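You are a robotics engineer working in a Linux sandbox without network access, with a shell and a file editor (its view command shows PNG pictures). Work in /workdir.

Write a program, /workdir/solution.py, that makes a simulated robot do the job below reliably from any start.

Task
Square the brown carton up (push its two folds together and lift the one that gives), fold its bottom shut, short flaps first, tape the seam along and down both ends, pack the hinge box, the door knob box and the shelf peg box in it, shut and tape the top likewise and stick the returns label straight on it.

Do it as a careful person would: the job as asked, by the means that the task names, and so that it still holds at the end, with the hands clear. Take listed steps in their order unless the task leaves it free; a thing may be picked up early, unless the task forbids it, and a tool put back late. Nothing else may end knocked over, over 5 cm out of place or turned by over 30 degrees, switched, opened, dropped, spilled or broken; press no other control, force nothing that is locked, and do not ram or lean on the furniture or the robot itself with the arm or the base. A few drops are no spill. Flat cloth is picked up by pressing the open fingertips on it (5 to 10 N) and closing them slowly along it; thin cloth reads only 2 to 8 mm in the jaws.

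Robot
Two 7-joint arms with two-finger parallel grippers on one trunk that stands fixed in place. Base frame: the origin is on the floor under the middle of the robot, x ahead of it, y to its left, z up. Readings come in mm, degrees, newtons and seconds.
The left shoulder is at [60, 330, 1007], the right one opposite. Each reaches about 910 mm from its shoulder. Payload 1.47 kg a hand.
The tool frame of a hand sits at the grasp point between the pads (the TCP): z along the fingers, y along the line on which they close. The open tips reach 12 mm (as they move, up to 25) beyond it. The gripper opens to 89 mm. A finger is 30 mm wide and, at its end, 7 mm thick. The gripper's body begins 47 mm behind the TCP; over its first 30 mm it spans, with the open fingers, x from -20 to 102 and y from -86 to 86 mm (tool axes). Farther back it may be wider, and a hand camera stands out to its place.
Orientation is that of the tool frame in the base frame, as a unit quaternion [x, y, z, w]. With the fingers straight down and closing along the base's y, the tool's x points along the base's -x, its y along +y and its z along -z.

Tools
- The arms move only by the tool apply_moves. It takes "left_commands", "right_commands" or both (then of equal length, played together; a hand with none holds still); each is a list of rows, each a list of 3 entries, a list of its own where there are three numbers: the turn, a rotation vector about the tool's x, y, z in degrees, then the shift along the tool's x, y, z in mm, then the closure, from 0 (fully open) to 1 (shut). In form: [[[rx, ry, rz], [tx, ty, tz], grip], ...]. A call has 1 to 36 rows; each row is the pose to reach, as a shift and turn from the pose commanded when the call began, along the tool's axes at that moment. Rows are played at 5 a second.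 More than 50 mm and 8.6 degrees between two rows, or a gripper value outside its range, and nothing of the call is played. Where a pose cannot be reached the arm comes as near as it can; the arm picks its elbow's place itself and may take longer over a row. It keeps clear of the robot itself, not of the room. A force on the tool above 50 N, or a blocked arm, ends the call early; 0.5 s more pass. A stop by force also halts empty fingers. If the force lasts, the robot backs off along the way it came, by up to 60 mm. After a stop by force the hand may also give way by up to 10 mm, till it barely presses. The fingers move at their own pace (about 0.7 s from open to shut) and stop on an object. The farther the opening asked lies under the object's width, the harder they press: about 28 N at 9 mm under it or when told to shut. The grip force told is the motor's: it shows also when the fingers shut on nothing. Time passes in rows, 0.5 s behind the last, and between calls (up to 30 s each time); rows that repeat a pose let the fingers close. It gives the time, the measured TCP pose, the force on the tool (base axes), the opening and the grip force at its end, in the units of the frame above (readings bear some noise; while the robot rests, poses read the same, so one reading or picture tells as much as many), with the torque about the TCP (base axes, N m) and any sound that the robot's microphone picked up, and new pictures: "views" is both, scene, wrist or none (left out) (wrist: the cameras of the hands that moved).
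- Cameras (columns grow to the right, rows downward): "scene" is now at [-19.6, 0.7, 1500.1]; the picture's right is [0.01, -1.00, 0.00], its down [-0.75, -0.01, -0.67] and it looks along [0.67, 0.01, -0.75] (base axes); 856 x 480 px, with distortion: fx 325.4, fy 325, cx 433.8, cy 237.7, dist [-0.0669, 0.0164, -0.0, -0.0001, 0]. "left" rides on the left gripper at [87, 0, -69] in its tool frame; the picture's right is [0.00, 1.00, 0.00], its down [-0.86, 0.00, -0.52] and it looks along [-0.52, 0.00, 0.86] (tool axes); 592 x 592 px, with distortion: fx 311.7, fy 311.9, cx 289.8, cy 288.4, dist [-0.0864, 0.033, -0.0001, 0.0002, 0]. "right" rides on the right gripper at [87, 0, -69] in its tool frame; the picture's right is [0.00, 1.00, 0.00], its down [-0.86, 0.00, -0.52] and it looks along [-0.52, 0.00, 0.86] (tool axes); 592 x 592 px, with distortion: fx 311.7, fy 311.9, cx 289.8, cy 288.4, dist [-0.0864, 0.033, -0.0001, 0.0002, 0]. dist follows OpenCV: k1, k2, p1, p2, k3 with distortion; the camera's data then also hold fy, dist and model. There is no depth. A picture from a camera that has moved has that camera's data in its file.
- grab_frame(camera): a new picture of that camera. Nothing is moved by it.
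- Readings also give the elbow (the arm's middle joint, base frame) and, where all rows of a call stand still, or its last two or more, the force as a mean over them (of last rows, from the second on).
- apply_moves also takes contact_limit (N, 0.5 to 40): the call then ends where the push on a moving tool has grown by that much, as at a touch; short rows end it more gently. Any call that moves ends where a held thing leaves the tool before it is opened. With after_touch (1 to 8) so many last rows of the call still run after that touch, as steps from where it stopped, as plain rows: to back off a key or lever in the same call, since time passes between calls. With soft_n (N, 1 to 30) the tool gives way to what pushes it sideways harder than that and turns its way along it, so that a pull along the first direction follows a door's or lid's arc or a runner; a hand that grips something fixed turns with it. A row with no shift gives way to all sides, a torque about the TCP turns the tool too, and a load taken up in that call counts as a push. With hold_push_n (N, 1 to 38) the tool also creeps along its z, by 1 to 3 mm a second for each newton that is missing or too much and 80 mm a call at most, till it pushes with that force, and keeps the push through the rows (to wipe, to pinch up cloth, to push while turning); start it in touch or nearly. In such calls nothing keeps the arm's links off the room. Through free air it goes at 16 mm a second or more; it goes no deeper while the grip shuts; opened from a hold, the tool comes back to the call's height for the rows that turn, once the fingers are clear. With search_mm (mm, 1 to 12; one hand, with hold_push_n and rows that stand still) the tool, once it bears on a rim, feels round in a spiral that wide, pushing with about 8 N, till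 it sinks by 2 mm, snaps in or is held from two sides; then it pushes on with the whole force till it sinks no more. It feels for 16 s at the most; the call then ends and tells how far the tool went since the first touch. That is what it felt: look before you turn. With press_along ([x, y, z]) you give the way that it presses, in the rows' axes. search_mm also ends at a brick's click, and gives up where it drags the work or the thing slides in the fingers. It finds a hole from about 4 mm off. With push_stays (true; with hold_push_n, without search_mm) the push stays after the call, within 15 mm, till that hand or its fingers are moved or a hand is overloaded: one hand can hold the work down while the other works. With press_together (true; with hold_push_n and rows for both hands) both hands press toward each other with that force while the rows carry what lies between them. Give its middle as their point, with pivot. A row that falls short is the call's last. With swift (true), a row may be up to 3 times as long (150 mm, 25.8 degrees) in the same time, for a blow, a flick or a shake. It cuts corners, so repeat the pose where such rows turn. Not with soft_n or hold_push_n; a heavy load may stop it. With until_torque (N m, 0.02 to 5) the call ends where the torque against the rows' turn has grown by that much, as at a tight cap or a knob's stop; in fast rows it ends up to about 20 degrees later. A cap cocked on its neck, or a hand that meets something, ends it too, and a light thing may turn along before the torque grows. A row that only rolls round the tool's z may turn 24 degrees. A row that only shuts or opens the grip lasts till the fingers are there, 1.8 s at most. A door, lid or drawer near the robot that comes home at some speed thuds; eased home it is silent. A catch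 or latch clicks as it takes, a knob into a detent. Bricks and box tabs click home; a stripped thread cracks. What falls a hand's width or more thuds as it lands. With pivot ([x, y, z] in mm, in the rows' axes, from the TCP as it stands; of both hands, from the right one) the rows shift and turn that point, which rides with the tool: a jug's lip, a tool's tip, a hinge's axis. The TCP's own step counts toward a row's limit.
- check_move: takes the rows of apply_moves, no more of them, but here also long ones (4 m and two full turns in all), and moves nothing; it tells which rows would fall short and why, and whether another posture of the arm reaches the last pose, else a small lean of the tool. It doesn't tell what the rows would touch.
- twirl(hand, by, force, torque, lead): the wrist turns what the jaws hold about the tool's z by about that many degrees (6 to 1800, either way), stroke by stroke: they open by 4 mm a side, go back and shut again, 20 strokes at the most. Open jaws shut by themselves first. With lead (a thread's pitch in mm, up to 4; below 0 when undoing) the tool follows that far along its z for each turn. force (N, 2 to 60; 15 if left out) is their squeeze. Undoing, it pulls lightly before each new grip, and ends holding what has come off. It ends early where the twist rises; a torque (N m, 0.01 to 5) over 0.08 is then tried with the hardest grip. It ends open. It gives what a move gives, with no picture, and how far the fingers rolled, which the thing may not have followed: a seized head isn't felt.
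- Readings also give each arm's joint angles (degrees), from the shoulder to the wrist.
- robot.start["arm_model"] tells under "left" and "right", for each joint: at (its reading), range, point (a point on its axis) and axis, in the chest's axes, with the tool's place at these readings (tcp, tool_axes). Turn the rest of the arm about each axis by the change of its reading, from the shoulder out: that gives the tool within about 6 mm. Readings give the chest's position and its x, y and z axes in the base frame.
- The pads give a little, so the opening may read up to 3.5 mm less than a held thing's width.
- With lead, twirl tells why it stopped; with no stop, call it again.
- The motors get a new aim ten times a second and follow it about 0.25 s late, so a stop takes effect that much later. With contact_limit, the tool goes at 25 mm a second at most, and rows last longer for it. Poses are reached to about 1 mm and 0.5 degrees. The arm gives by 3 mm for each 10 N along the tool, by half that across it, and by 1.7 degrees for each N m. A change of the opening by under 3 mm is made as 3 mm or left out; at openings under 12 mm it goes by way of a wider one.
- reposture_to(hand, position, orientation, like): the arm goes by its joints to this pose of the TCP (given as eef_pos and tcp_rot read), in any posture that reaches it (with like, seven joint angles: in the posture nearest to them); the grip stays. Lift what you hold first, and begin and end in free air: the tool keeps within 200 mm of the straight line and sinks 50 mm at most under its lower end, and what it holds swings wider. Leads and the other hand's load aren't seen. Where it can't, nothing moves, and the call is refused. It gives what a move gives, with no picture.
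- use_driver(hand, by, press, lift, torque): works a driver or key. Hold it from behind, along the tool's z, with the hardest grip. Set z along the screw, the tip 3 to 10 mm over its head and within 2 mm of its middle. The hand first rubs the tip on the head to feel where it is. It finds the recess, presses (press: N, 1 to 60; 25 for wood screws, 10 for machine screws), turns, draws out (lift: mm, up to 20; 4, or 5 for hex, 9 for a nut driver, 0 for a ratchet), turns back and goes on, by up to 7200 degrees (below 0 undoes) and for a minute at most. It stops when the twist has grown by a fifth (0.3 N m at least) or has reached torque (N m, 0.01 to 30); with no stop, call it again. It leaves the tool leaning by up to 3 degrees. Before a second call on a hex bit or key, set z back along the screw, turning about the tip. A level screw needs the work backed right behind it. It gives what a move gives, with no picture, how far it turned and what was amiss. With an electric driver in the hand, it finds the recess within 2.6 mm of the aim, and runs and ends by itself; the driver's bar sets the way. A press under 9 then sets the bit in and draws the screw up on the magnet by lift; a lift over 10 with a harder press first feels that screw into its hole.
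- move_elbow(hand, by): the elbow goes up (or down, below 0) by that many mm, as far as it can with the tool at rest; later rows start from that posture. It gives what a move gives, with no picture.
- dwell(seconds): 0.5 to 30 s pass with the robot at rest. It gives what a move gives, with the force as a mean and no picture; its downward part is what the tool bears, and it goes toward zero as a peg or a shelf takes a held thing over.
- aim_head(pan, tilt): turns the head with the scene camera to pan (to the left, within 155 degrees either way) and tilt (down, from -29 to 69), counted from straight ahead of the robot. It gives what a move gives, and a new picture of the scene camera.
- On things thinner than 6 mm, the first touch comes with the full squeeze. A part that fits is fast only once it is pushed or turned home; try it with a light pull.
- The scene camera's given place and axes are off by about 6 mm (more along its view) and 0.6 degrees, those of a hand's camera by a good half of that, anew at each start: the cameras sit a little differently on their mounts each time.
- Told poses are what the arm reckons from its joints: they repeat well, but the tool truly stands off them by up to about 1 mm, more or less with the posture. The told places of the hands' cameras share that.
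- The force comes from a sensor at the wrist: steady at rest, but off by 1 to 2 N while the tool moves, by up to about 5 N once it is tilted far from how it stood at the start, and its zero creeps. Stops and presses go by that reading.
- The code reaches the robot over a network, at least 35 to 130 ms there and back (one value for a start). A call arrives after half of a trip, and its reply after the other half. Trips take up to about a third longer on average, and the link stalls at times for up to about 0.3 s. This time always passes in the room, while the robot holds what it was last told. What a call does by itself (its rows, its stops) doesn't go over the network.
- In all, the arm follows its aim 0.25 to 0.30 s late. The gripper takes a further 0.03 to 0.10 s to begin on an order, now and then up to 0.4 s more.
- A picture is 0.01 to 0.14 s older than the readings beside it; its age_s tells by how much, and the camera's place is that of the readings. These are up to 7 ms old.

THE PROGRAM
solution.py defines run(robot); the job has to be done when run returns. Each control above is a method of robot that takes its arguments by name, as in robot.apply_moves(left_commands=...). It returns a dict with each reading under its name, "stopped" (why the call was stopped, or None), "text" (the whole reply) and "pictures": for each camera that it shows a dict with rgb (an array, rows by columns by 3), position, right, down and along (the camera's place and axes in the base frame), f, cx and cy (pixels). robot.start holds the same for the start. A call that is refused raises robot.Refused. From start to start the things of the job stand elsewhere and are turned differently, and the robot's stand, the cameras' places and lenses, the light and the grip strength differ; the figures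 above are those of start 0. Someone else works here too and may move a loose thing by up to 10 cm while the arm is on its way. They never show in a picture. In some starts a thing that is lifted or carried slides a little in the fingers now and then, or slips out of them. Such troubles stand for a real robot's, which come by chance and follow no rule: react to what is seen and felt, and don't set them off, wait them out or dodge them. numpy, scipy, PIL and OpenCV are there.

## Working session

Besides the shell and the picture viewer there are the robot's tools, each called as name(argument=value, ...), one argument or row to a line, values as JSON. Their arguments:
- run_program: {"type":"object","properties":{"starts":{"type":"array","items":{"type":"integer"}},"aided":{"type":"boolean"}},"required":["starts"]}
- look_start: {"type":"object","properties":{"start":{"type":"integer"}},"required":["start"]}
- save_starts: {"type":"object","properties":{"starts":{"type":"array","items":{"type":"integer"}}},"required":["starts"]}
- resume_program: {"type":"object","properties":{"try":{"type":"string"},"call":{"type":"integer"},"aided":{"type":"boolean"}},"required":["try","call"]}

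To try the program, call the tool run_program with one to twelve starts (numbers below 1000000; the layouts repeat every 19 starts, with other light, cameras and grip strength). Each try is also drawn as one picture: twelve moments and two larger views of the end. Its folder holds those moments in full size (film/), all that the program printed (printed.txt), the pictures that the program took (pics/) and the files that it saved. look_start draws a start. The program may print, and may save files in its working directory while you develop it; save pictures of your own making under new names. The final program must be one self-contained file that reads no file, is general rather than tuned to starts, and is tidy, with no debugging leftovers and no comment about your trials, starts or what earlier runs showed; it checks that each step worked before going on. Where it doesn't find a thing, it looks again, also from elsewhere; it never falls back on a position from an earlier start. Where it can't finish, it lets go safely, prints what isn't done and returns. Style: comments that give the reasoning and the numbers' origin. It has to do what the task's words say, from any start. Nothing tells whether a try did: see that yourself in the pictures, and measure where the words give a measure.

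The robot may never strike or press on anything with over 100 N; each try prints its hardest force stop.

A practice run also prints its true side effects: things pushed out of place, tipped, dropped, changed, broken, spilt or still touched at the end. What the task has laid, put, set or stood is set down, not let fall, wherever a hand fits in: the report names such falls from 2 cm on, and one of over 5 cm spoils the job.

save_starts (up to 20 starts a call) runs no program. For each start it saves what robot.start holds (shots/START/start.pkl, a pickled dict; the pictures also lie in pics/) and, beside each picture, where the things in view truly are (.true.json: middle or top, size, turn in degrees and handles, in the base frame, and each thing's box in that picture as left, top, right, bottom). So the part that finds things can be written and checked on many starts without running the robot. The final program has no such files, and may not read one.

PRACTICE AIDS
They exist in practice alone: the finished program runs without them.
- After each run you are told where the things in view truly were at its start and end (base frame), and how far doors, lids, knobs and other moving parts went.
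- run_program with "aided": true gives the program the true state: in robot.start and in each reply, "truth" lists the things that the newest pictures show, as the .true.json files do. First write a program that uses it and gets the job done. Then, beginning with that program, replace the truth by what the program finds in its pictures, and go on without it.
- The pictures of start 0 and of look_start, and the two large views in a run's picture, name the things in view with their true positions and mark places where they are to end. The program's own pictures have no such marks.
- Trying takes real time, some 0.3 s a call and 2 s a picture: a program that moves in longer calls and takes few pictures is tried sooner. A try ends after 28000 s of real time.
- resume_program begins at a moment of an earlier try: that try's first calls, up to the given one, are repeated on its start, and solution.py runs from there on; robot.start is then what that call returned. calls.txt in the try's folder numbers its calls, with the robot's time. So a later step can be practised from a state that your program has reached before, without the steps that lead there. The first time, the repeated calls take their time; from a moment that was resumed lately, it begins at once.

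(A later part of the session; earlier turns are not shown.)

run_program(
  starts=[10,52,53,46,41,42,19,25,28,31,32,35],
  aided=true,
)

```text
start 10: the program ran to its end; ended at 1507 s after 830 calls; force stops 0; side effects: none; picture: runs/080_start10/film.png
truly, at the start (base frame, mm): brown carton middle [645.0, -277.0, 722.0], turned -66.0 degrees; hinge box middle [531.0, -59.0, 738.0], turned 81.0 degrees; brown carton inside top [604.0, -295.0, 798.0], turned -66.0 degrees; door knob box middle [700.0, -18.0, 739.0], turned 169.0 degrees; shelf peg box middle [538.0, 71.0, 735.0], turned 124.0 degrees; returns label middle [787.0, -72.0, 795.0], turned -91.0 degrees; brown carton left bottom flap middle [553.0, -280.0, 728.0], turned to 0.0 degrees (shut 90.0, open 0.0); brown carton front bottom flap middle [564.0, -314.0, 722.0], turned to 0.0 degrees (shut 90.0, open 0.0); brown carton left wall middle [631.0, -245.0, 728.0], turned to 2.0 degrees (shut 90.0, open 0.0); brown carton back bottom flap middle [625.0, -450.0, 731.0], turned to 0.0 degrees (shut 90.0, open 0.0); brown carton back wall middle [706.0, -414.0, 731.0], turned to 178.0 degrees (shut 90.0, open 0.0); brown carton left top flap middle [708.0, -210.0, 728.0], turned to 0.0 degrees (shut 90.0, open 0.0)
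truly, at the end (base frame, mm): brown carton middle [479.0, -317.0, 772.0], turned 122.0 degrees; returns label middle [509.0, -292.0, 825.0], turned -148.0 degrees; brown carton front top flap middle [511.0, -297.0, 823.0], turned to 90.3 degrees (shut 90.0, open 0.0); brown carton left top flap middle [581.0, -338.0, 819.0], turned to 90.0 degrees (shut 90.0, open 0.0); brown carton back top flap middle [574.0, -252.0, 823.0], turned to 90.3 degrees (shut 90.0, open 0.0); brown carton right top flap middle [505.0, -212.0, 819.0], turned to 90.0 degrees (shut 90.0, open 0.0); brown carton left wall middle [602.0, -370.0, 772.0], turned to 88.2 degrees (shut 90.0, open 0.0); brown carton right wall middle [484.0, -180.0, 772.0], turned to 88.2 degrees (shut 90.0, open 0.0); brown carton back wall middle [607.0, -232.0, 772.0], turned to 91.8 degrees (shut 90.0, open 0.0)
truly, parts that move: brown carton left bottom flap turns from 90 (shut) to 0 (open) degrees: 0 at the start, -0.7 to 167.1 on the way, 89.7 at the end; brown carton front bottom flap turns from 90 (shut) to 0 (open) degrees: 0 at the start, -0.1 to 90.3 on the way, 90.1 at the end; brown carton left wall turns from 90 (shut) to 0 (open) degrees: 2 at the start, 2 to 135 on the way, 88.2 at the end; brown carton back bottom flap turns from 90 (shut) to 0 (open) degrees: 0 at the start, -7.4 to 90.3 on the way, 90.1 at the end; brown carton back wall turns from 90 (shut) to 0 (open) degrees: 178 at the start, 45 to 178 on the way, 91.8 at the end; brown carton left top flap turns from 90 (shut) to 0 (open) degrees: 0 at the start, -1.4 to 167.5 on the way, 90 at the end; brown carton back top flap turns from 90 (shut) to 0 (open) degrees: 0 at the start, -50.6 to 90.3 on the way, 90.3 at the end; brown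 carton front top flap turns from 90 (shut) to 0 (open) degrees: 0 at the start, -44.7 to 90.3 on the way, 90.3 at the end

start 52: the program ran to its end; ended at 1189 s after 684 calls; force stops 0; side effects: returns back top is still touched; picture: runs/080_start52/film.png
truly, at the start (base frame, mm): brown carton middle [563.0, -191.0, 722.0], turned -92.0 degrees; hinge box middle [509.0, 104.0, 738.0], turned -111.0 degrees; brown carton inside top [519.0, -189.0, 798.0], turned -92.0 degrees; door knob box middle [624.0, 134.0, 739.0], turned 128.0 degrees; shelf peg box middle [622.0, 238.0, 735.0], turned -105.0 degrees; returns label middle [786.0, 0.0, 795.0], turned -58.0 degrees; brown carton back wall middle [557.0, -341.0, 731.0], turned to 178.0 degrees (shut 90.0, open 0.0); brown carton back top flap middle [646.0, -345.0, 731.0], turned to 0.0 degrees (shut 90.0, open 0.0); brown carton back bottom flap middle [468.0, -337.0, 731.0], turned to 0.0 degrees (shut 90.0, open 0.0); brown carton front top flap middle [652.0, -195.0, 722.0], turned to 0.0 degrees (shut 90.0, open 0.0); brown carton left wall middle [565.0, -156.0, 728.0], turned to 2.0 degrees (shut 90.0, open 0.0); brown carton front bottom flap middle [474.0, -187.0, 722.0], turned to 0.0 degrees (shut 90.0, open 0.0); brown carton left top flap middle [649.0, -160.0, 728.0], turned to 0.0 degrees (shut 90.0, open 0.0); brown carton left bottom flap middle [480.0, -152.0, 728.0], turned to 0.0 degrees (shut 90.0, open 0.0); red tape gun middle [662.0, -556.0, 749.0], turned 10.0 degrees
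truly, at the end (base frame, mm): brown carton middle [495.0, -284.0, 772.0], turned 126.0 degrees; returns label middle [786.0, 0.0, 795.0], turned -58.0 degrees; label feeder middle [808.0, 14.0, 757.0], turned -58.0 degrees; brown carton back wall middle [617.0, -189.0, 772.0], turned to 92.3 degrees (shut 90.0, open 0.0); brown carton back top flap middle [586.0, -212.0, 823.0], turned to 90.3 degrees (shut 90.0, open 0.0); brown carton right top flap middle [514.0, -176.0, 819.0], turned to 90.0 degrees (shut 90.0, open 0.0); brown carton right wall middle [491.0, -146.0, 772.0], turned to 87.7 degrees (shut 90.0, open 0.0); brown carton left top flap middle [598.0, -297.0, 819.0], turned to 90.0 degrees (shut 90.0, open 0.0); brown carton front top flap middle [526.0, -261.0, 823.0], turned to 90.2 degrees (shut 90.0, open 0.0); brown carton left wall middle [621.0, -327.0, 772.0], turned to 87.7 degrees (shut 90.0, open 0.0); carton leaflet middle [1023.0, -272.0, 853.0], turned -91.0 degrees
truly, parts that move: brown carton back wall turns from 90 (shut) to 0 (open) degrees: 178 at the start, 45 to 178 on the way, 92.3 at the end; brown carton back top flap turns from 90 (shut) to 0 (open) degrees: 0 at the start, -45.9 to 90.3 on the way, 90.3 at the end; brown carton back bottom flap turns from 90 (shut) to 0 (open) degrees: 0 at the start, -7.1 to 90.3 on the way, 90.1 at the end; brown carton front top flap turns from 90 (shut) to 0 (open) degrees: 0 at the start, -45.2 to 90.3 on the way, 90.2 at the end; brown carton left wall turns from 90 (shut) to 0 (open) degrees: 2 at the start, 2 to 135 on the way, 87.7 at the end; brown carton front bottom flap turns from 90 (shut) to 0 (open) degrees: 0 at the start, -0.3 to 90.4 on the way, 90.1 at the end; brown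 carton left top flap turns from 90 (shut) to 0 (open) degrees: 0 at the start, -1.3 to 167.9 on the way, 90 at the end; brown carton left bottom flap turns from 90 (shut) to 0 (open) degrees: 0 at the start, 0 to 170.8 on the way, 89.7 at the end

start 53: the program ran to its end; ended at 1135 s after 616 calls; force stops 0; side effects: none; picture: runs/080_start53/film.png
truly, at the start (base frame, mm): brown carton middle [625.0, -217.0, 722.0], turned -87.0 degrees; hinge box middle [535.0, 29.0, 738.0], turned -89.0 degrees; brown carton inside top [581.0, -219.0, 798.0], turned -87.0 degrees; door knob box middle [569.0, 175.0, 739.0], turned -37.0 degrees; shelf peg box middle [736.0, 162.0, 735.0], turned -1.0 degrees; returns label middle [660.0, 10.0, 795.0], turned -76.0 degrees; brown carton front bottom flap middle [536.0, -221.0, 722.0], turned to 0.0 degrees (shut 90.0, open 0.0); brown carton left bottom flap middle [539.0, -186.0, 728.0], turned to 0.0 degrees (shut 90.0, open 0.0); brown carton back bottom flap middle [544.0, -371.0, 731.0], turned to 0.0 degrees (shut 90.0, open 0.0); brown carton left wall middle [623.0, -182.0, 728.0], turned to 2.0 degrees (shut 90.0, open 0.0); brown carton back wall middle [632.0, -367.0, 731.0], turned to 178.0 degrees (shut 90.0, open 0.0); brown carton left top flap middle [708.0, -178.0, 728.0], turned to 0.0 degrees (shut 90.0, open 0.0); brown carton front top flap middle [714.0, -213.0, 722.0], turned to 0.0 degrees (shut 90.0, open 0.0); brown carton back top flap middle [721.0, -362.0, 731.0], turned to 0.0 degrees (shut 90.0, open 0.0); label feeder middle [686.0, 16.0, 757.0], turned -76.0 degrees; red tape gun middle [662.0, -606.0, 749.0], turned 10.0 degrees
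truly, at the end (base frame, mm): brown carton middle [470.0, -310.0, 772.0], turned 121.0 degrees; returns label middle [501.0, -286.0, 825.0], turned -149.0 degrees; brown carton front top flap middle [503.0, -291.0, 823.0], turned to 90.3 degrees (shut 90.0, open 0.0); brown carton left top flap middle [571.0, -332.0, 819.0], turned to 90.5 degrees (shut 90.0, open 0.0); brown carton back top flap middle [566.0, -245.0, 823.0], turned to 90.3 degrees (shut 90.0, open 0.0); brown carton right top flap middle [497.0, -204.0, 819.0], turned to 90.5 degrees (shut 90.0, open 0.0); brown carton left wall middle [592.0, -364.0, 772.0], turned to 87.5 degrees (shut 90.0, open 0.0); brown carton back wall middle [598.0, -226.0, 772.0], turned to 92.5 degrees (shut 90.0, open 0.0); brown carton right wall middle [476.0, -172.0, 772.0], turned to 87.5 degrees (shut 90.0, open 0.0)
truly, parts that move: brown carton front bottom flap turns from 90 (shut) to 0 (open) degrees: 0 at the start, 0 to 90.3 on the way, 90.1 at the end; brown carton left bottom flap turns from 90 (shut) to 0 (open) degrees: 0 at the start, 0 to 165.2 on the way, 89.7 at the end; brown carton back bottom flap turns from 90 (shut) to 0 (open) degrees: 0 at the start, -7 to 90.3 on the way, 90.1 at the end; brown carton left wall turns from 90 (shut) to 0 (open) degrees: 2 at the start, 2 to 135 on the way, 87.5 at the end; brown carton back wall turns from 90 (shut) to 0 (open) degrees: 178 at the start, 45 to 178 on the way, 92.5 at the end; brown carton left top flap turns from 90 (shut) to 0 (open) degrees: 0 at the start, -1.4 to 167.7 on the way, 90.5 at the end; brown carton front top flap turns from 90 (shut) to 0 (open) degrees: 0 at the start, -45.3 to 90.4 on the way, 90.3 at the end; brown carton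 back top flap turns from 90 (shut) to 0 (open) degrees: 0 at the start, -52.9 to 90.3 on the way, 90.3 at the end

start 46: the program ran to its end; ended at 1262 s after 683 calls; force stops 0; side effects: none; picture: runs/080_start46/film.png
truly, at the start (base frame, mm): brown carton middle [691.0, -185.0, 722.0], turned -97.0 degrees; hinge box middle [585.0, 174.0, 738.0], turned -157.0 degrees; brown carton inside top [646.0, -180.0, 798.0], turned -97.0 degrees; door knob box middle [518.0, -54.0, 739.0], turned 45.0 degrees; shelf peg box middle [530.0, 48.0, 735.0], turned -145.0 degrees; returns label middle [713.0, 9.0, 795.0], turned -69.0 degrees; brown carton back bottom flap middle [585.0, -324.0, 731.0], turned to 0.0 degrees (shut 90.0, open 0.0); brown carton front bottom flap middle [602.0, -175.0, 722.0], turned to 0.0 degrees (shut 90.0, open 0.0); brown carton left bottom flap middle [610.0, -140.0, 728.0], turned to 0.0 degrees (shut 90.0, open 0.0); label feeder middle [737.0, 18.0, 757.0], turned -69.0 degrees; brown carton back wall middle [674.0, -334.0, 731.0], turned to 178.0 degrees (shut 90.0, open 0.0); brown carton left wall middle [695.0, -150.0, 728.0], turned to 2.0 degrees (shut 90.0, open 0.0)
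truly, at the end (base frame, mm): brown carton middle [495.0, -325.0, 772.0], turned 121.0 degrees; returns label middle [531.0, -297.0, 825.0], turned -149.0 degrees; brown carton front top flap middle [528.0, -305.0, 823.0], turned to 90.3 degrees (shut 90.0, open 0.0); brown carton left top flap middle [597.0, -346.0, 819.0], turned to 90.0 degrees (shut 90.0, open 0.0); brown carton back top flap middle [591.0, -260.0, 823.0], turned to 90.3 degrees (shut 90.0, open 0.0); brown carton right top flap middle [522.0, -219.0, 819.0], turned to 90.0 degrees (shut 90.0, open 0.0); brown carton left wall middle [618.0, -378.0, 772.0], turned to 88.0 degrees (shut 90.0, open 0.0); brown carton right wall middle [501.0, -187.0, 772.0], turned to 88.0 degrees (shut 90.0, open 0.0); brown carton back wall middle [624.0, -240.0, 772.0], turned to 92.0 degrees (shut 90.0, open 0.0)
truly, parts that move: brown carton back bottom flap turns from 90 (shut) to 0 (open) degrees: 0 at the start, -6.6 to 90.3 on the way, 90 at the end; brown carton front bottom flap turns from 90 (shut) to 0 (open) degrees: 0 at the start, -0.9 to 90.3 on the way, 90.1 at the end; brown carton left bottom flap turns from 90 (shut) to 0 (open) degrees: 0 at the start, -0.2 to 164.9 on the way, 89.7 at the end; brown carton back wall turns from 90 (shut) to 0 (open) degrees: 178 at the start, 45 to 178 on the way, 92 at the end; brown carton left wall turns from 90 (shut) to 0 (open) degrees: 2 at the start, 2 to 135 on the way, 88 at the end; brown carton back top flap turns from 90 (shut) to 0 (open) degrees: 0 at the start, -52.7 to 90.3 on the way, 90.3 at the end; brown carton left top flap turns from 90 (shut) to 0 (open) degrees: 0 at the start, -1.3 to 167.8 on the way, 90 at the end; brown carton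 front top flap turns from 90 (shut) to 0 (open) degrees: 0 at the start, -45.1 to 90.3 on the way, 90.3 at the end

start 41: the program ran to its end; ended at 1053 s after 553 calls; force stops 0; side effects: none; picture: runs/080_start41/film.png
truly, at the start (base frame, mm): brown carton middle [660.0, -213.0, 722.0], turned -90.0 degrees; hinge box middle [632.0, 4.0, 738.0], turned -158.0 degrees; brown carton inside top [615.0, -213.0, 798.0], turned -90.0 degrees; door knob box middle [641.0, 107.0, 739.0], turned -49.0 degrees; shelf peg box middle [813.0, 167.0, 735.0], turned 23.0 degrees; returns label middle [840.0, 49.0, 795.0], turned -86.0 degrees; brown carton left bottom flap middle [575.0, -179.0, 728.0], turned to 0.0 degrees (shut 90.0, open 0.0); brown carton front bottom flap middle [571.0, -214.0, 722.0], turned to 0.0 degrees (shut 90.0, open 0.0); brown carton back bottom flap middle [572.0, -364.0, 731.0], turned to 0.0 degrees (shut 90.0, open 0.0); brown carton left wall middle [660.0, -178.0, 728.0], turned to 2.0 degrees (shut 90.0, open 0.0); brown carton back wall middle [661.0, -363.0, 731.0], turned to 178.0 degrees (shut 90.0, open 0.0)
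truly, at the end (base frame, mm): brown carton middle [598.0, -229.0, 772.0], turned 142.0 degrees; returns label middle [619.0, -192.0, 825.0], turned -128.0 degrees; brown carton front top flap middle [621.0, -198.0, 823.0], turned to 90.3 degrees (shut 90.0, open 0.0); brown carton right top flap middle [585.0, -120.0, 819.0], turned to 90.4 degrees (shut 90.0, open 0.0); brown carton right wall middle [554.0, -98.0, 772.0], turned to 87.9 degrees (shut 90.0, open 0.0); brown carton left top flap middle [700.0, -212.0, 819.0], turned to 90.7 degrees (shut 90.0, open 0.0)
truly, parts that move: brown carton left bottom flap turns from 90 (shut) to 0 (open) degrees: 0 at the start, -0.3 to 164.5 on the way, 89.7 at the end; brown carton front bottom flap turns from 90 (shut) to 0 (open) degrees: 0 at the start, -0.3 to 90.4 on the way, 90.1 at the end; brown carton back bottom flap turns from 90 (shut) to 0 (open) degrees: 0 at the start, -8.1 to 90.4 on the way, 90 at the end; brown carton left wall turns from 90 (shut) to 0 (open) degrees: 2 at the start, 2 to 100.5 on the way, 87.9 at the end; brown carton back wall turns from 90 (shut) to 0 (open) degrees: 178 at the start, 79.5 to 178 on the way, 92.1 at the end; brown carton back top flap turns from 90 (shut) to 0 (open) degrees: 0 at the start, -46.1 to 90.4 on the way, 90.3 at the end; brown carton front top flap turns from 90 (shut) to 0 (open) degrees: 0 at the start, -44.8 to 90.3 on the way, 90.3 at the end; brown carton left top flap turns from 90 (shut) to 0 (open) degrees: 0 at the start, -1.2 to 168.1 on the way, 90.7 at the end

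start 42: the program ran to its end; ended at 960 s after 536 calls; force stops 0; side effects: none; picture: runs/080_start42/film.png
truly, at the start (base frame, mm): brown carton middle [638.0, 4.0, 722.0], turned -79.0 degrees; hinge box middle [469.0, 190.0, 738.0], turned 71.0 degrees; brown carton inside top [594.0, -4.0, 798.0], turned -79.0 degrees; door knob box middle [567.0, 163.0, 739.0], turned -3.0 degrees; shelf peg box middle [533.0, 310.0, 735.0], turned 56.0 degrees; returns label middle [703.0, 215.0, 795.0], turned -92.0 degrees; brown carton back bottom flap middle [579.0, -160.0, 731.0], turned to 0.0 degrees (shut 90.0, open 0.0); brown carton front bottom flap middle [550.0, -13.0, 722.0], turned to 0.0 degrees (shut 90.0, open 0.0); brown carton left bottom flap middle [547.0, 23.0, 728.0], turned to 0.0 degrees (shut 90.0, open 0.0); brown carton back wall middle [666.0, -143.0, 731.0], turned to 178.0 degrees (shut 90.0, open 0.0); brown carton left wall middle [631.0, 39.0, 728.0], turned to 2.0 degrees (shut 90.0, open 0.0); brown carton back top flap middle [753.0, -126.0, 731.0], turned to 0.0 degrees (shut 90.0, open 0.0); brown carton front top flap middle [725.0, 21.0, 722.0], turned to 0.0 degrees (shut 90.0, open 0.0); brown carton left top flap middle [714.0, 55.0, 728.0], turned to 0.0 degrees (shut 90.0, open 0.0); label feeder middle [729.0, 214.0, 757.0], turned -92.0 degrees
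truly, at the end (base frame, mm): brown carton middle [559.0, -233.0, 772.0], turned 141.0 degrees; returns label middle [581.0, -198.0, 825.0], turned -129.0 degrees; brown carton front top flap middle [583.0, -203.0, 823.0], turned to 90.3 degrees (shut 90.0, open 0.0); red tape gun middle [611.0, -458.0, 749.0], turned 10.0 degrees; brown carton right top flap middle [548.0, -124.0, 819.0], turned to 90.0 degrees (shut 90.0, open 0.0); brown carton left top flap middle [662.0, -218.0, 819.0], turned to 90.1 degrees (shut 90.0, open 0.0); brown carton right wall middle [518.0, -101.0, 772.0], turned to 88.1 degrees (shut 90.0, open 0.0)
truly, parts that move: brown carton back bottom flap turns from 90 (shut) to 0 (open) degrees: 0 at the start, -7.1 to 90.3 on the way, 90 at the end; brown carton front bottom flap turns from 90 (shut) to 0 (open) degrees: 0 at the start, -8.4 to 90.3 on the way, 90 at the end; brown carton left bottom flap turns from 90 (shut) to 0 (open) degrees: 0 at the start, -0.4 to 165.1 on the way, 89.7 at the end; brown carton back wall turns from 90 (shut) to 0 (open) degrees: 178 at the start, 45 to 178 on the way, 91.9 at the end; brown carton left wall turns from 90 (shut) to 0 (open) degrees: 2 at the start, 2 to 135 on the way, 88.1 at the end; brown carton back top flap turns from 90 (shut) to 0 (open) degrees: 0 at the start, -46.2 to 90.3 on the way, 90.3 at the end; brown carton front top flap turns from 90 (shut) to 0 (open) degrees: 0 at the start, -44.4 to 90.3 on the way, 90.3 at the end; brown carton left top flap turns from 90 (shut) to 0 (open) degrees: 0 at the start, -1.3 to 168 on the way, 90.1 at the end

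start 19: the program ran to its end; ended at 967 s after 528 calls; force stops 0; side effects: none; picture: runs/080_start19/film.png
truly, at the start (base frame, mm): brown carton middle [629.0, -155.0, 722.0], turned -90.0 degrees; hinge box middle [530.0, 106.0, 738.0], turned -142.0 degrees; brown carton inside top [584.0, -155.0, 798.0], turned -90.0 degrees; door knob box middle [532.0, 223.0, 739.0], turned 119.0 degrees; shelf peg box middle [667.0, 103.0, 735.0], turned 161.0 degrees; returns label middle [791.0, 58.0, 795.0], turned -121.0 degrees; brown carton left bottom flap middle [544.0, -120.0, 728.0], turned to 0.0 degrees (shut 90.0, open 0.0); brown carton front bottom flap middle [540.0, -155.0, 722.0], turned to 0.0 degrees (shut 90.0, open 0.0); brown carton back bottom flap middle [539.0, -305.0, 731.0], turned to 0.0 degrees (shut 90.0, open 0.0); brown carton left wall middle [629.0, -120.0, 728.0], turned to 2.0 degrees (shut 90.0, open 0.0); brown carton back wall middle [628.0, -305.0, 731.0], turned to 178.0 degrees (shut 90.0, open 0.0); brown carton left top flap middle [714.0, -120.0, 728.0], turned to 0.0 degrees (shut 90.0, open 0.0); brown carton front top flap middle [717.0, -155.0, 722.0], turned to 0.0 degrees (shut 90.0, open 0.0); brown carton back top flap middle [717.0, -305.0, 731.0], turned to 0.0 degrees (shut 90.0, open 0.0)
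truly, at the end (base frame, mm): brown carton middle [558.0, -233.0, 772.0], turned 141.0 degrees; returns label middle [583.0, -199.0, 825.0], turned -129.0 degrees; brown carton front top flap middle [582.0, -203.0, 823.0], turned to 90.3 degrees (shut 90.0, open 0.0); brown carton right top flap middle [547.0, -124.0, 819.0], turned to 90.0 degrees (shut 90.0, open 0.0); brown carton left top flap middle [660.0, -219.0, 819.0], turned to 90.1 degrees (shut 90.0, open 0.0); brown carton right wall middle [517.0, -101.0, 772.0], turned to 87.6 degrees (shut 90.0, open 0.0)
truly, parts that move: brown carton left bottom flap turns from 90 (shut) to 0 (open) degrees: 0 at the start, -0.1 to 165.5 on the way, 89.7 at the end; brown carton front bottom flap turns from 90 (shut) to 0 (open) degrees: 0 at the start, -0.4 to 90.3 on the way, 90.1 at the end; brown carton back bottom flap turns from 90 (shut) to 0 (open) degrees: 0 at the start, -7.2 to 90.3 on the way, 90 at the end; brown carton left wall turns from 90 (shut) to 0 (open) degrees: 2 at the start, 2 to 135 on the way, 87.6 at the end; brown carton back wall turns from 90 (shut) to 0 (open) degrees: 178 at the start, 45 to 178 on the way, 92.4 at the end; brown carton left top flap turns from 90 (shut) to 0 (open) degrees: 0 at the start, -1.4 to 168.2 on the way, 90.1 at the end; brown carton front top flap turns from 90 (shut) to 0 (open) degrees: 0 at the start, -45.2 to 90.3 on the way, 90.3 at the end; brown carton back top flap turns from 90 (shut) to 0 (open) degrees: 0 at the start, -50.7 to 90.3 on the way, 90.3 at the end

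start 25: the program ran to its end; ended at 921 s after 487 calls; force stops 0; side effects: none; picture: runs/080_start25/film.png
truly, at the start (base frame, mm): brown carton middle [578.0, -105.0, 722.0], turned -90.0 degrees; hinge box middle [466.0, 127.0, 738.0], turned 111.0 degrees; brown carton inside top [533.0, -105.0, 798.0], turned -90.0 degrees; door knob box middle [574.0, 126.0, 739.0], turned -176.0 degrees; shelf peg box middle [590.0, 293.0, 735.0], turned -9.0 degrees; returns label middle [703.0, 130.0, 795.0], turned -90.0 degrees; label feeder middle [729.0, 130.0, 757.0], turned -90.0 degrees; brown carton front bottom flap middle [489.0, -105.0, 722.0], turned to 0.0 degrees (shut 90.0, open 0.0); brown carton left bottom flap middle [493.0, -70.0, 728.0], turned to 0.0 degrees (shut 90.0, open 0.0); brown carton back bottom flap middle [489.0, -255.0, 731.0], turned to 0.0 degrees (shut 90.0, open 0.0); brown carton left wall middle [578.0, -70.0, 728.0], turned to 2.0 degrees (shut 90.0, open 0.0); brown carton back wall middle [578.0, -255.0, 731.0], turned to 178.0 degrees (shut 90.0, open 0.0); brown carton left top flap middle [663.0, -70.0, 728.0], turned to 0.0 degrees (shut 90.0, open 0.0); brown carton front top flap middle [667.0, -105.0, 722.0], turned to 0.0 degrees (shut 90.0, open 0.0); brown carton back top flap middle [667.0, -255.0, 731.0], turned to 0.0 degrees (shut 90.0, open 0.0)
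truly, at the end (base frame, mm): brown carton middle [562.0, -233.0, 772.0], turned 142.0 degrees; returns label middle [585.0, -198.0, 825.0], turned -129.0 degrees; brown carton front top flap middle [585.0, -203.0, 823.0], turned to 90.3 degrees (shut 90.0, open 0.0); brown carton right top flap middle [550.0, -124.0, 819.0], turned to 90.0 degrees (shut 90.0, open 0.0); brown carton left top flap middle [664.0, -217.0, 819.0], turned to 90.2 degrees (shut 90.0, open 0.0); red tape gun middle [614.0, -508.0, 749.0], turned 11.0 degrees; brown carton right wall middle [519.0, -102.0, 772.0], turned to 87.7 degrees (shut 90.0, open 0.0)
truly, parts that move: brown carton front bottom flap turns from 90 (shut) to 0 (open) degrees: 0 at the start, -0.1 to 90.4 on the way, 90.1 at the end; brown carton left bottom flap turns from 90 (shut) to 0 (open) degrees: 0 at the start, -0.1 to 164.8 on the way, 89.7 at the end; brown carton back bottom flap turns from 90 (shut) to 0 (open) degrees: 0 at the start, -7.2 to 90.3 on the way, 90 at the end; brown carton left wall turns from 90 (shut) to 0 (open) degrees: 2 at the start, 2 to 135 on the way, 87.7 at the end; brown carton back wall turns from 90 (shut) to 0 (open) degrees: 178 at the start, 45 to 178 on the way, 92.3 at the end; brown carton left top flap turns from 90 (shut) to 0 (open) degrees: 0 at the start, -1.3 to 167.9 on the way, 90.2 at the end; brown carton front top flap turns from 90 (shut) to 0 (open) degrees: 0 at the start, -45.3 to 90.3 on the way, 90.3 at the end; brown carton back top flap turns from 90 (shut) to 0 (open) degrees: 0 at the start, -47.3 to 90.3 on the way, 90.3 at the end

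start 28: the program ran to its end; ended at 990 s after 511 calls; force stops 0; side effects: none; picture: runs/080_start28/film.png
truly, at the start (base frame, mm): brown carton middle [661.0, -178.0, 722.0], turned -89.0 degrees; hinge box middle [748.0, 225.0, 738.0], turned 97.0 degrees; brown carton inside top [617.0, -179.0, 798.0], turned -89.0 degrees; door knob box middle [597.0, 112.0, 739.0], turned 162.0 degrees; shelf peg box middle [572.0, 270.0, 735.0], turned -103.0 degrees; returns label middle [792.0, 65.0, 795.0], turned -80.0 degrees; brown carton front bottom flap middle [572.0, -179.0, 722.0], turned to 0.0 degrees (shut 90.0, open 0.0); brown carton left bottom flap middle [576.0, -144.0, 728.0], turned to 0.0 degrees (shut 90.0, open 0.0); brown carton back bottom flap middle [574.0, -329.0, 731.0], turned to 0.0 degrees (shut 90.0, open 0.0); brown carton left wall middle [661.0, -143.0, 728.0], turned to 2.0 degrees (shut 90.0, open 0.0); brown carton back wall middle [663.0, -328.0, 731.0], turned to 178.0 degrees (shut 90.0, open 0.0); brown carton left top flap middle [746.0, -142.0, 728.0], turned to 0.0 degrees (shut 90.0, open 0.0); brown carton front top flap middle [750.0, -177.0, 722.0], turned to 0.0 degrees (shut 90.0, open 0.0); brown carton back top flap middle [751.0, -327.0, 731.0], turned to 0.0 degrees (shut 90.0, open 0.0); red tape gun middle [712.0, -556.0, 749.0], turned 10.0 degrees; label feeder middle [817.0, 70.0, 757.0], turned -80.0 degrees
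truly, at the end (base frame, mm): brown carton middle [548.0, -233.0, 772.0], turned 142.0 degrees; returns label middle [571.0, -198.0, 825.0], turned -128.0 degrees; brown carton front top flap middle [572.0, -203.0, 823.0], turned to 90.3 degrees (shut 90.0, open 0.0); brown carton left top flap middle [650.0, -217.0, 819.0], turned to 90.4 degrees (shut 90.0, open 0.0); brown carton right top flap middle [536.0, -124.0, 819.0], turned to 90.4 degrees (shut 90.0, open 0.0); brown carton right wall middle [505.0, -101.0, 772.0], turned to 87.5 degrees (shut 90.0, open 0.0); brown carton back top flap middle [615.0, -138.0, 823.0], turned to 90.3 degrees (shut 90.0, open 0.0)
truly, parts that move: brown carton front bottom flap turns from 90 (shut) to 0 (open) degrees: 0 at the start, -0.1 to 90.3 on the way, 90.1 at the end; brown carton left bottom flap turns from 90 (shut) to 0 (open) degrees: 0 at the start, -0.2 to 163.6 on the way, 89.7 at the end; brown carton back bottom flap turns from 90 (shut) to 0 (open) degrees: 0 at the start, -7.1 to 90.3 on the way, 90.1 at the end; brown carton left wall turns from 90 (shut) to 0 (open) degrees: 2 at the start, 2 to 135 on the way, 87.5 at the end; brown carton back wall turns from 90 (shut) to 0 (open) degrees: 178 at the start, 45 to 178 on the way, 92.5 at the end; brown carton left top flap turns from 90 (shut) to 0 (open) degrees: 0 at the start, -1.4 to 167.6 on the way, 90.4 at the end; brown carton front top flap turns from 90 (shut) to 0 (open) degrees: 0 at the start, -45 to 90.3 on the way, 90.3 at the end; brown carton back top flap turns from 90 (shut) to 0 (open) degrees: 0 at the start, -48 to 90.3 on the way, 90.3 at the end

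start 31: the program ran to its end; ended at 1038 s after 547 calls; force stops 0; side effects: none; picture: runs/080_start31/film.png
truly, at the start (base frame, mm): brown carton middle [624.0, -149.0, 722.0], turned -87.0 degrees; hinge box middle [648.0, 111.0, 738.0], turned -74.0 degrees; brown carton inside top [579.0, -151.0, 798.0], turned -87.0 degrees; door knob box middle [533.0, 207.0, 739.0], turned 151.0 degrees; shelf peg box middle [677.0, 303.0, 735.0], turned -70.0 degrees; returns label middle [764.0, 102.0, 795.0], turned -111.0 degrees; brown carton left bottom flap middle [537.0, -118.0, 728.0], turned to 0.0 degrees (shut 90.0, open 0.0); brown carton front bottom flap middle [535.0, -153.0, 722.0], turned to 0.0 degrees (shut 90.0, open 0.0); brown carton back bottom flap middle [542.0, -303.0, 731.0], turned to 0.0 degrees (shut 90.0, open 0.0); brown carton left wall middle [622.0, -114.0, 728.0], turned to 2.0 degrees (shut 90.0, open 0.0); brown carton back wall middle [630.0, -299.0, 731.0], turned to 178.0 degrees (shut 90.0, open 0.0); brown carton left top flap middle [707.0, -110.0, 728.0], turned to 0.0 degrees (shut 90.0, open 0.0); brown carton front top flap middle [712.0, -145.0, 722.0], turned to 0.0 degrees (shut 90.0, open 0.0); brown carton back top flap middle [719.0, -295.0, 731.0], turned to 0.0 degrees (shut 90.0, open 0.0)
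truly, at the end (base frame, mm): brown carton middle [562.0, -231.0, 772.0], turned 143.0 degrees; returns label middle [586.0, -192.0, 825.0], turned -127.0 degrees; brown carton front top flap middle [585.0, -200.0, 823.0], turned to 90.3 degrees (shut 90.0, open 0.0); brown carton right top flap middle [548.0, -122.0, 819.0], turned to 90.2 degrees (shut 90.0, open 0.0); brown carton left top flap middle [664.0, -213.0, 819.0], turned to 90.6 degrees (shut 90.0, open 0.0); brown carton right wall middle [517.0, -100.0, 772.0], turned to 87.7 degrees (shut 90.0, open 0.0)
truly, parts that move: brown carton left bottom flap turns from 90 (shut) to 0 (open) degrees: 0 at the start, 0 to 169.1 on the way, 89.7 at the end; brown carton front bottom flap turns from 90 (shut) to 0 (open) degrees: 0 at the start, -0.1 to 90.3 on the way, 90.1 at the end; brown carton back bottom flap turns from 90 (shut) to 0 (open) degrees: 0 at the start, -6.9 to 90.3 on the way, 90 at the end; brown carton left wall turns from 90 (shut) to 0 (open) degrees: 2 at the start, 2 to 135 on the way, 87.7 at the end; brown carton back wall turns from 90 (shut) to 0 (open) degrees: 178 at the start, 45 to 178 on the way, 92.3 at the end; brown carton left top flap turns from 90 (shut) to 0 (open) degrees: 0 at the start, -1.3 to 167.8 on the way, 90.6 at the end; brown carton front top flap turns from 90 (shut) to 0 (open) degrees: 0 at the start, -45.3 to 90.3 on the way, 90.3 at the end; brown carton back top flap turns from 90 (shut) to 0 (open) degrees: 0 at the start, -47.5 to 90.3 on the way, 90.3 at the end

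start 32: the program ran to its end; ended at 954 s after 511 calls; force stops 0; side effects: none; picture: runs/080_start32/film.png
truly, at the start (base frame, mm): brown carton middle [534.0, -228.0, 722.0], turned -65.0 degrees; hinge box middle [549.0, -6.0, 738.0], turned -105.0 degrees; brown carton inside top [494.0, -247.0, 798.0], turned -65.0 degrees; door knob box middle [715.0, 141.0, 739.0], turned 173.0 degrees; shelf peg box middle [451.0, 109.0, 735.0], turned 72.0 degrees; returns label middle [723.0, 14.0, 795.0], turned -90.0 degrees; brown carton back bottom flap middle [517.0, -401.0, 731.0], turned to 0.0 degrees (shut 90.0, open 0.0); brown carton front bottom flap middle [453.0, -266.0, 722.0], turned to 0.0 degrees (shut 90.0, open 0.0); brown carton left bottom flap middle [442.0, -232.0, 728.0], turned to 0.0 degrees (shut 90.0, open 0.0); brown carton back wall middle [597.0, -364.0, 731.0], turned to 178.0 degrees (shut 90.0, open 0.0); brown carton left wall middle [519.0, -196.0, 728.0], turned to 2.0 degrees (shut 90.0, open 0.0); label feeder middle [749.0, 14.0, 757.0], turned -90.0 degrees; brown carton back top flap middle [678.0, -326.0, 731.0], turned to 0.0 degrees (shut 90.0, open 0.0); brown carton left top flap middle [596.0, -160.0, 728.0], turned to 0.0 degrees (shut 90.0, open 0.0); brown carton front top flap middle [614.0, -190.0, 722.0], turned to 0.0 degrees (shut 90.0, open 0.0); red tape gun middle [612.0, -606.0, 749.0], turned 10.0 degrees
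truly, at the end (base frame, mm): brown carton middle [572.0, -273.0, 772.0], turned 137.0 degrees; returns label middle [598.0, -239.0, 825.0], turned -133.0 degrees; brown carton front top flap middle [598.0, -245.0, 823.0], turned to 90.3 degrees (shut 90.0, open 0.0); brown carton left top flap middle [676.0, -266.0, 819.0], turned to 90.6 degrees (shut 90.0, open 0.0); brown carton right top flap middle [569.0, -164.0, 819.0], turned to 90.0 degrees (shut 90.0, open 0.0); brown carton back top flap middle [646.0, -184.0, 823.0], turned to 90.3 degrees (shut 90.0, open 0.0)
truly, parts that move: brown carton back bottom flap turns from 90 (shut) to 0 (open) degrees: 0 at the start, -6.8 to 90.3 on the way, 90.1 at the end; brown carton front bottom flap turns from 90 (shut) to 0 (open) degrees: 0 at the start, -0.6 to 90.3 on the way, 90.1 at the end; brown carton left bottom flap turns from 90 (shut) to 0 (open) degrees: 0 at the start, 0 to 165.4 on the way, 89.7 at the end; brown carton back wall turns from 90 (shut) to 0 (open) degrees: 178 at the start, 45 to 178 on the way, 92.2 at the end; brown carton left wall turns from 90 (shut) to 0 (open) degrees: 2 at the start, 2 to 135 on the way, 87.8 at the end; brown carton back top flap turns from 90 (shut) to 0 (open) degrees: 0 at the start, -49.1 to 90.3 on the way, 90.3 at the end; brown carton left top flap turns from 90 (shut) to 0 (open) degrees: 0 at the start, -1.3 to 168.3 on the way, 90.6 at the end; brown carton front top flap turns from 90 (shut) to 0 (open) degrees: 0 at the start, -45.3 to 90.3 on the way, 90.3 at the end

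start 35: the program ran to its end; ended at 1078 s after 556 calls; force stops 0; side effects: none; picture: runs/080_start35/film.png
truly, at the start (base frame, mm): brown carton middle [631.0, -253.0, 722.0], turned -83.0 degrees; hinge box middle [578.0, -36.0, 738.0], turned -45.0 degrees; brown carton inside top [587.0, -259.0, 798.0], turned -83.0 degrees; door knob box middle [679.0, 89.0, 739.0], turned -159.0 degrees; shelf peg box middle [590.0, 195.0, 735.0], turned -64.0 degrees; returns label middle [830.0, 46.0, 795.0], turned -68.0 degrees; brown carton left bottom flap middle [542.0, -229.0, 728.0], turned to 0.0 degrees (shut 90.0, open 0.0); brown carton front bottom flap middle [543.0, -264.0, 722.0], turned to 0.0 degrees (shut 90.0, open 0.0); brown carton back bottom flap middle [562.0, -413.0, 731.0], turned to 0.0 degrees (shut 90.0, open 0.0); brown carton left wall middle [627.0, -218.0, 728.0], turned to 2.0 degrees (shut 90.0, open 0.0); brown carton back wall middle [650.0, -402.0, 731.0], turned to 178.0 degrees (shut 90.0, open 0.0); brown carton left top flap middle [711.0, -207.0, 728.0], turned to 0.0 degrees (shut 90.0, open 0.0)
truly, at the end (base frame, mm): brown carton middle [554.0, -251.0, 772.0], turned 138.0 degrees; returns label middle [580.0, -218.0, 825.0], turned -131.0 degrees; brown carton front top flap middle [579.0, -222.0, 823.0], turned to 90.3 degrees (shut 90.0, open 0.0); brown carton left top flap middle [658.0, -241.0, 819.0], turned to 90.4 degrees (shut 90.0, open 0.0); brown carton right top flap middle [549.0, -142.0, 819.0], turned to 90.0 degrees (shut 90.0, open 0.0); brown carton back top flap middle [627.0, -161.0, 823.0], turned to 90.3 degrees (shut 90.0, open 0.0)
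truly, parts that move: brown carton left bottom flap turns from 90 (shut) to 0 (open) degrees: 0 at the start, -0.3 to 164.6 on the way, 89.7 at the end; brown carton front bottom flap turns from 90 (shut) to 0 (open) degrees: 0 at the start, -0.1 to 90.3 on the way, 90.1 at the end; brown carton back bottom flap turns from 90 (shut) to 0 (open) degrees: 0 at the start, -7.8 to 90.3 on the way, 90 at the end; brown carton left wall turns from 90 (shut) to 0 (open) degrees: 2 at the start, 2 to 135 on the way, 88.2 at the end; brown carton back wall turns from 90 (shut) to 0 (open) degrees: 178 at the start, 45 to 178 on the way, 91.8 at the end; brown carton left top flap turns from 90 (shut) to 0 (open) degrees: 0 at the start, -1.4 to 167.8 on the way, 90.4 at the end; brown carton back top flap turns from 90 (shut) to 0 (open) degrees: 0 at the start, -48 to 90.4 on the way, 90.3 at the end; brown carton front top flap turns from 90 (shut) to 0 (open) degrees: 0 at the start, -45.1 to 90.3 on the way, 90.3 at the end
```

```bash
cd /workdir; dev/L 12 "hops|found|sites" 200
```

```text
== runs/080_start10
[1] #23 again #61 green m=0.64 [714.6 220.7 -14.4] moved 6
[2] #80 drag #85 card [673. -345. -66.]->[626. -309. -70.]
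[3] #121 see #140 m=0.78 [615 -117 -79 44 4 0 3 -2] d=16/1 err [1.2 2.4 -0.3] th=44 [0, 0, 0, 0] z=846 tilt=90
[4] #140 [5] #153 [6] #171 [7] #195 see #213 m=0.58 [537 -248 -51 89 95 81 90 89] d=6/7 err [-1.1 3.4 0.2] th=89 [91, 90, 90, 88] z=847 tilt=90
 grip #228 [27.3 -1.9] pitch 49.2 twist 0.0
 see #281 m=0.75 [539 -245 -48 88 79 82 92 84] d=4/3 err [-0.2 1.3 0.4] th=88 [91, 90, 90, 90] z=846 tilt=90
[8] #286 see #306 m=0.66 [551 -130 0 91 86 81 85 87] d=115/47 err [-3.3 2.3 -0.2] th=92 [0, 0, 0, 0] z=772 tilt=90
[9] #306 [10] #328 [11] #357 [12] #382 packed -31/z745/t6 22/z745/t6 -5/z778/t3
 again #472 red m=0.74 [588.5 -686.8 11.4] moved 17
 STOP #496 stopped in row 2 (left hand): the held thing left the tool; the 
 trouble #522 [570. -184. 847.] [392. -27. 969.] [[28. 66. 13. 46. 34. 73. -31.]] [[-22. -70. 85. 150. 26. 20. 174.]]
Trouble in shutting and taping the top: the right hand fell short of its aim
 stock #556 [589 -687 12]0.88
 trouble #632 [575. -189. 848.] [397. -34. 966.] [[25. 65. 18. 47. 29. 69. -29.]] [[-22. -69. 85. 151. 23. 18. 176.]]
Trouble in shutting and taping the top: the right hand fell short of its aim
 stock #666 [590 -688 13]0.87
[15] #666 see #692 m=0.62 [538 -266 -57 91 95 71 86 83] d=1/-4 err [-0.5 2.3 0.5] th=92 [90, 90, 90, 90] z=772 tilt=90
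 trouble #744 [450. 150. 1130.] [406. -49. 945.] [[23. -29. -16. 134. 50. 59. -53.]] [[-25. -66. 88. 154. 25. 13. 175.]]
Trouble in shutting and taping the top: the right hand fell short of its aim
 stock #774 [591 -688 13]0.88
[15] #774 [16] #784 [17] #809 The carton is packed, taped and labelled.
end wall 2407
== runs/080_start19
[1] #15 [2] #15 [3] #45 [4] #62 [5] #75 [6] #88 [7] #113 see #135 m=0.63 [610 -171 -29 88 96 95 90 88] d=6/7 err [-0.2 -1.4 0.2] th=88 [90, 90, 90, 88] z=846 tilt=90
[8] #205 see #219 m=0.80 [592 -132 0 93 84 86 87 93] d=41/27 err [2.4 0.4 -0.4] th=92 [0, ?, 0, 1] z=772 tilt=90
[9] #219 [10] #241 [11] #270 [12] #295 STOP #308 stopped in row 5 (left hand): the held thing left the tool; the 
 trouble #308 [652. 110. 786.] [451. -420. 1130.] Trouble in packing the shelf peg box: the left hand lost what it carried
 stock #327 [574 -590 10]0.83 [654 111 -197]0.65
[12] #327 packed -32/z745/t6 26/z746/t7 -4/z778/t3
[13] #352 [14] #364 [15] #389 [16] #480 [17] #507 The carton is packed, taped and labelled.
end wall 1449
== runs/080_start25
[1] #19 [2] #19 [3] #49 [4] #66 [5] #79 [6] #91 [7] #115 see #137 m=0.56 [611 -168 -30 88 95 94 91 89] d=8/6 err [-0. 0. 0.4] th=88 [90, 90, 90, 87] z=846 tilt=90
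[8] #206 see #220 m=0.73 [592 -128 0 91 95 85 89 90] d=42/29 err [2.4 3.8 -0.1] th=92 [0, ?, 0, 0] z=772 tilt=90
[9] #220 [10] #242 [11] #271 [12] #296 packed -31/z745/t6 27/z746/t7 -1/z778/t4
[13] #321 [14] #333 [15] #354 [16] #443 [17] #466 The carton is packed, taped and labelled.
end wall 1352
== runs/080_start28
[1] #19 [2] #19 [3] #57 [4] #74 [5] #87 [6] #100 [7] #128 see #150 m=0.63 [604 -170 -31 87 95 84 85 97] d=8/6 err [-0. -1. -0.] th=88 [90, 92, 90, 87] z=846 tilt=90
[8] #220 see #234 m=0.72 [599 -119 0 95 82 84 83 92] d=50/29 err [-1.4 1.2 -0.3] th=93 [0, ?, 0, 1] z=772 tilt=90
[9] #234 [10] #256 again #268 blue m=0.97 [727.7 171.3 -84.3] moved 58
[11] #292 [12] #317 packed -30/z744/t6 27/z746/t7 -1/z778/t4
[13] #342 [14] #354 [15] #379 [16] #469 [17] #490 The carton is packed, taped and labelled.
end wall 1506
== runs/080_start31
[1] #15 [2] #15 drag #20 card [626. -224. -87.]->[590. -212. -88.]
[3] #59 [4] #82 [5] #95 [6] #113 [7] #140 [8] #234 see #248 m=0.72 [591 -130 0 92 84 85 87 92] d=41/29 err [1.2 2.1 -0.3] th=92 [0, ?, 0, 0] z=772 tilt=90
[9] #248 [10] #270 drag #279 blue [647. 111. -74.]->[623. 123. -74.]
 again #296 blue m=0.44 [630.8 120.1 -73.6] moved 8
[11] #316 [12] #341 packed -31/z744/t6 27/z746/t8 -3/z778/t3
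[13] #366 [14] #382 [15] #407 [16] #495 [17] #526 The carton is packed, taped and labelled.
end wall 1478
== runs/080_start32
[1] #19 [2] #38 [3] #65 [4] #84 [5] #97 [6] #113 [7] #141 [8] #231 see #245 m=0.69 [569 -155 0 92 96 85 87 90] d=76/33 err [2.7 1.7 0.1] th=92 [0, -1, 0, 1] z=772 tilt=90
[9] #245 [10] #267 [11] #296 [12] #321 packed -28/z744/t6 25/z745/t7 -2/z778/t3
[16] #463 [17] #490 The carton is packed, taped and labelled.
end wall 1428
== runs/080_start35
[1] #45 again #54 blue m=0.27 [574.4 -41.5 -35.6] moved 9
[2] #64 [3] #95 [4] #114 [5] #127 [6] #145 [7] #172 see #190 m=0.64 [609 -189 -35 87 95 98 94 90] d=8/6 err [-1.5 2.3 0.9] th=88 [90, 90, 90, 88] z=847 tilt=90
[8] #261 see #279 m=0.66 [602 -118 0 94 95 85 87 92] d=68/35 err [0.8 2.2 0.1] th=92 [0, ?, 0, 0] z=772 tilt=90
[9] #279 [10] #301 again #312 blue m=0.35 [710. 199.8 -47.4] moved 1
[11] #326 drag #331 green [678. 89. -160.]->[678. 113. -160.]
[12] #368 packed -29/z744/t6 24/z745/t6 -1/z778/t3
[13] #393 [14] #405 [15] #426 [16] #514 [17] #535 The carton is packed, taped and labelled.
end wall 1535
== runs/080_start41
[1] #19 [2] #57 [3] #86 [4] #109 [5] #122 [6] #140 [7] #167 [8] #256 see #270 m=0.73 [624 -78 1 90 84 84 90 89] d=94/31 err [0.7 4.8 1. ] th=92 [0, ?, 0, 0] z=772 tilt=90
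[9] #270 [10] #292 again #308 blue m=0.50 [729.3 254.3 -159.3] moved 57
[11] #332 [12] #357 packed -29/z744/t6 24/z745/t7 -2/z778/t3
[16] #507 [17] #532 The carton is packed, taped and labelled.
end wall 1528
== runs/080_start42
[1] #19 [2] #45 [3] #77 [4] #104 [5] #121 [6] #133 [7] #161 see #182 m=0.51 [608 -167 -31 89 97 96 87 91] d=6/5 err [0.1 1.7 0.1] th=88 [90, 90, 90, 87] z=846 tilt=90
[8] #248 see #262 m=0.68 [591 -129 -1 95 95 87 85 94] d=40/30 err [0.8 3.6 -0.8] th=92 [0, ?, 0, 0] z=772 tilt=90
[9] #262 [10] #284 see #306 m=0.54 [590 -125 0 92 4 0 -44 -48] d=1/0 err [0.7 3.6 -0.3] th=92 [0, -1, -45, -44] z=772 tilt=90
[11] #313 again #324 green m=0.38 [641.4 366.2 -6.3] moved 0
[12] #338 packed -31/z745/t6 29/z746/t8 -2/z778/t3
[13] #363 [14] #379 [15] #403 [16] #492 [17] #515 The carton is packed, taped and labelled.
end wall 1441
== runs/080_start46
[1] #15 [2] #53 drag #58 card [682. -257. -97.]->[646. -282. -82.]
[3] #96 [4] #119 [5] #132 [6] #150 [7] #173 see #190 m=0.55 [561 -272 -52 88 95 84 92 89] d=6/4 err [0.3 3. 0.9] th=88 [90, 90, 90, 87] z=846 tilt=90
 grip #206 [33.7 1.5] pitch 50.0 twist 0.4
[8] #264 see #282 m=0.65 [555 -163 0 91 96 85 92 86] d=108/52 err [0.2 4.4 0.2] th=92 [0, -1, 0, 0] z=772 tilt=90
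[9] #282 [10] #304 [11] #333 [12] #358 packed -30/z744/t6 25/z745/t7 -4/z778/t3
[13] #383 [14] #399 [15] #419 see #437 m=0.58 [556 -277 -58 93 96 78 89 83] d=2/-1 err [1.3 0.9 -0. ] th=92 [90, 90, 90, 87] z=772 tilt=90
 grip #452 [30.3 10.9] pitch 62.0 twist 0.2
 trouble #474 [597. -205. 847.] [409. -62. 990.] [[15. 76. 53. 44. -8. 62. -16.]] [[-27. -62. 76. 142. 15. 37. 174.]]
Trouble in shutting and taping the top: the right hand fell short of its aim
 stock #512 [521 -691 12]0.83
 see #541 m=0.56 [557 -277 -58 93 95 79 88 78] d=2/-4 err [1.6 0.9 -0. ] th=92 [90, 90, 90, 90] z=772 tilt=90
 STOP #568 stopped in row 2 (left hand): the held thing left the tool; the 
 trouble #597 [449. 150. 1128.] [421. -56. 946.] [[-8. -29. 8. 134. 63. 69. -61.]] [[-28. -65. 89. 154. 26. 9. 174.]]
Trouble in shutting and taping the top: the right hand fell short of its aim
 stock #627 [530 -695 14]0.85
[15] #627 [16] #637 [17] #662 The carton is packed, taped and labelled.
end wall 1924
== runs/080_start52
[1] #15 [2] #15 [3] #51 [4] #70 [5] #83 [6] #101 [7] #124 see #141 m=0.56 [551 -231 -45 87 96 93 92 95] d=6/7 err [-1.7 1.5 0.2] th=88 [93, 90, 90, 87] z=847 tilt=90
[8] #213 see #229 m=0.69 [578 -141 -1 94 96 85 85 94] d=95/45 err [0.9 3.3 -0.8] th=92 [0, ?, 0, 1] z=772 tilt=90
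[9] #229 [10] #251 [11] #280 [12] #305 packed -32/z745/t6 25/z745/t7 -4/z778/t3
 grip #397 [33.4 1.8] pitch 49.5 twist 0.1
 trouble #433 [584. -155. 847.] [391. -12. 970.] [[23. 66. 18. 45. 28. 75. -27.]] [[-22. -67. 84. 149. 20. 19. 176.]]
Trouble in shutting and taping the top: the right hand fell short of its aim
 stock #467 [574 -594 13]0.85
[15] #467 see #472 m=0.80 [551 -229 -54 93 83 78 86 84] d=8/0 err [-0.4 2.8 0.5] th=92 [90, 90, 90, 90] z=772 tilt=90
 see #493 m=0.59 [550 -230 -54 93 95 78 88 87] d=1/-4 err [-1.2 1.4 0.8] th=92 [90, 90, 90, 90] z=772 tilt=90
 STOP #506 stopped in row 12 (right hand): the held thing left the tool; th
 trouble #506 [510. -158. 852.] [587. -508. 860.] Trouble in shutting and taping the top: the right hand lost what it carried
 stock #530 [563 -485 -5]0.92
 trouble #605 [450. 151. 1126.] [401. -22. 950.] [[20. -30. -13. 135. 49. 57. -51.]] [[-24. -64. 88. 152. 22. 10. 176.]]
Trouble in shutting and taping the top: the right hand fell short of its aim
 stock #635 [580 -594 14]0.84
[15] #635 [16] #645 trouble #653 [705. -50. 806.] [639. -364. 942.] Trouble in sticking the label on: the fingers met the feeder
 stock #672 [580 -595 14]0.84
[16] #672 trouble #683 [702. -50. 806.] [450. -420. 1130.] TROUBLE the fingers met the feeder
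end wall 1876
== runs/080_start53
[1] #15 drag #18 blue [534. 31. -89.]->[498. 31. -89.]
 again #36 blue m=0.47 [524.8 31. -86.7] moved 27
 drag #40 blue [526. 31. -86.]->[502. 31. -86.]
 again #57 blue m=0.48 [512.9 31.8 -82.2] moved 10
[2] #73 drag #78 card [629. -292. -87.]->[593. -280. -82.]
[3] #116 [4] #135 [5] #152 [6] #172 [7] #195 [8] #288 see #310 m=0.65 [555 -180 0 93 84 84 85 88] d=81/48 err [-0.3 -0.1 -0.4] th=93 [1, -1, 0, 0] z=772 tilt=90
[9] #310 [10] #332 [11] #361 [12] #386 packed -29/z744/t6 24/z745/t7 -5/z778/t3
 STOP #499 stopped in row 7 (left hand): the held thing left the tool; the 
 trouble #526 [574. -192. 848.] [397. -38. 958.] [[26. 66. 18. 47. 29. 69. -29.]] [[-23. -69. 86. 152. 26. 18. 175.]]
Trouble in shutting and taping the top: the right hand fell short of its aim
 stock #560 [573 -640 10]0.83
[15] #560 [16] #570 [17] #595 The carton is packed, taped and labelled.
end wall 1674
```

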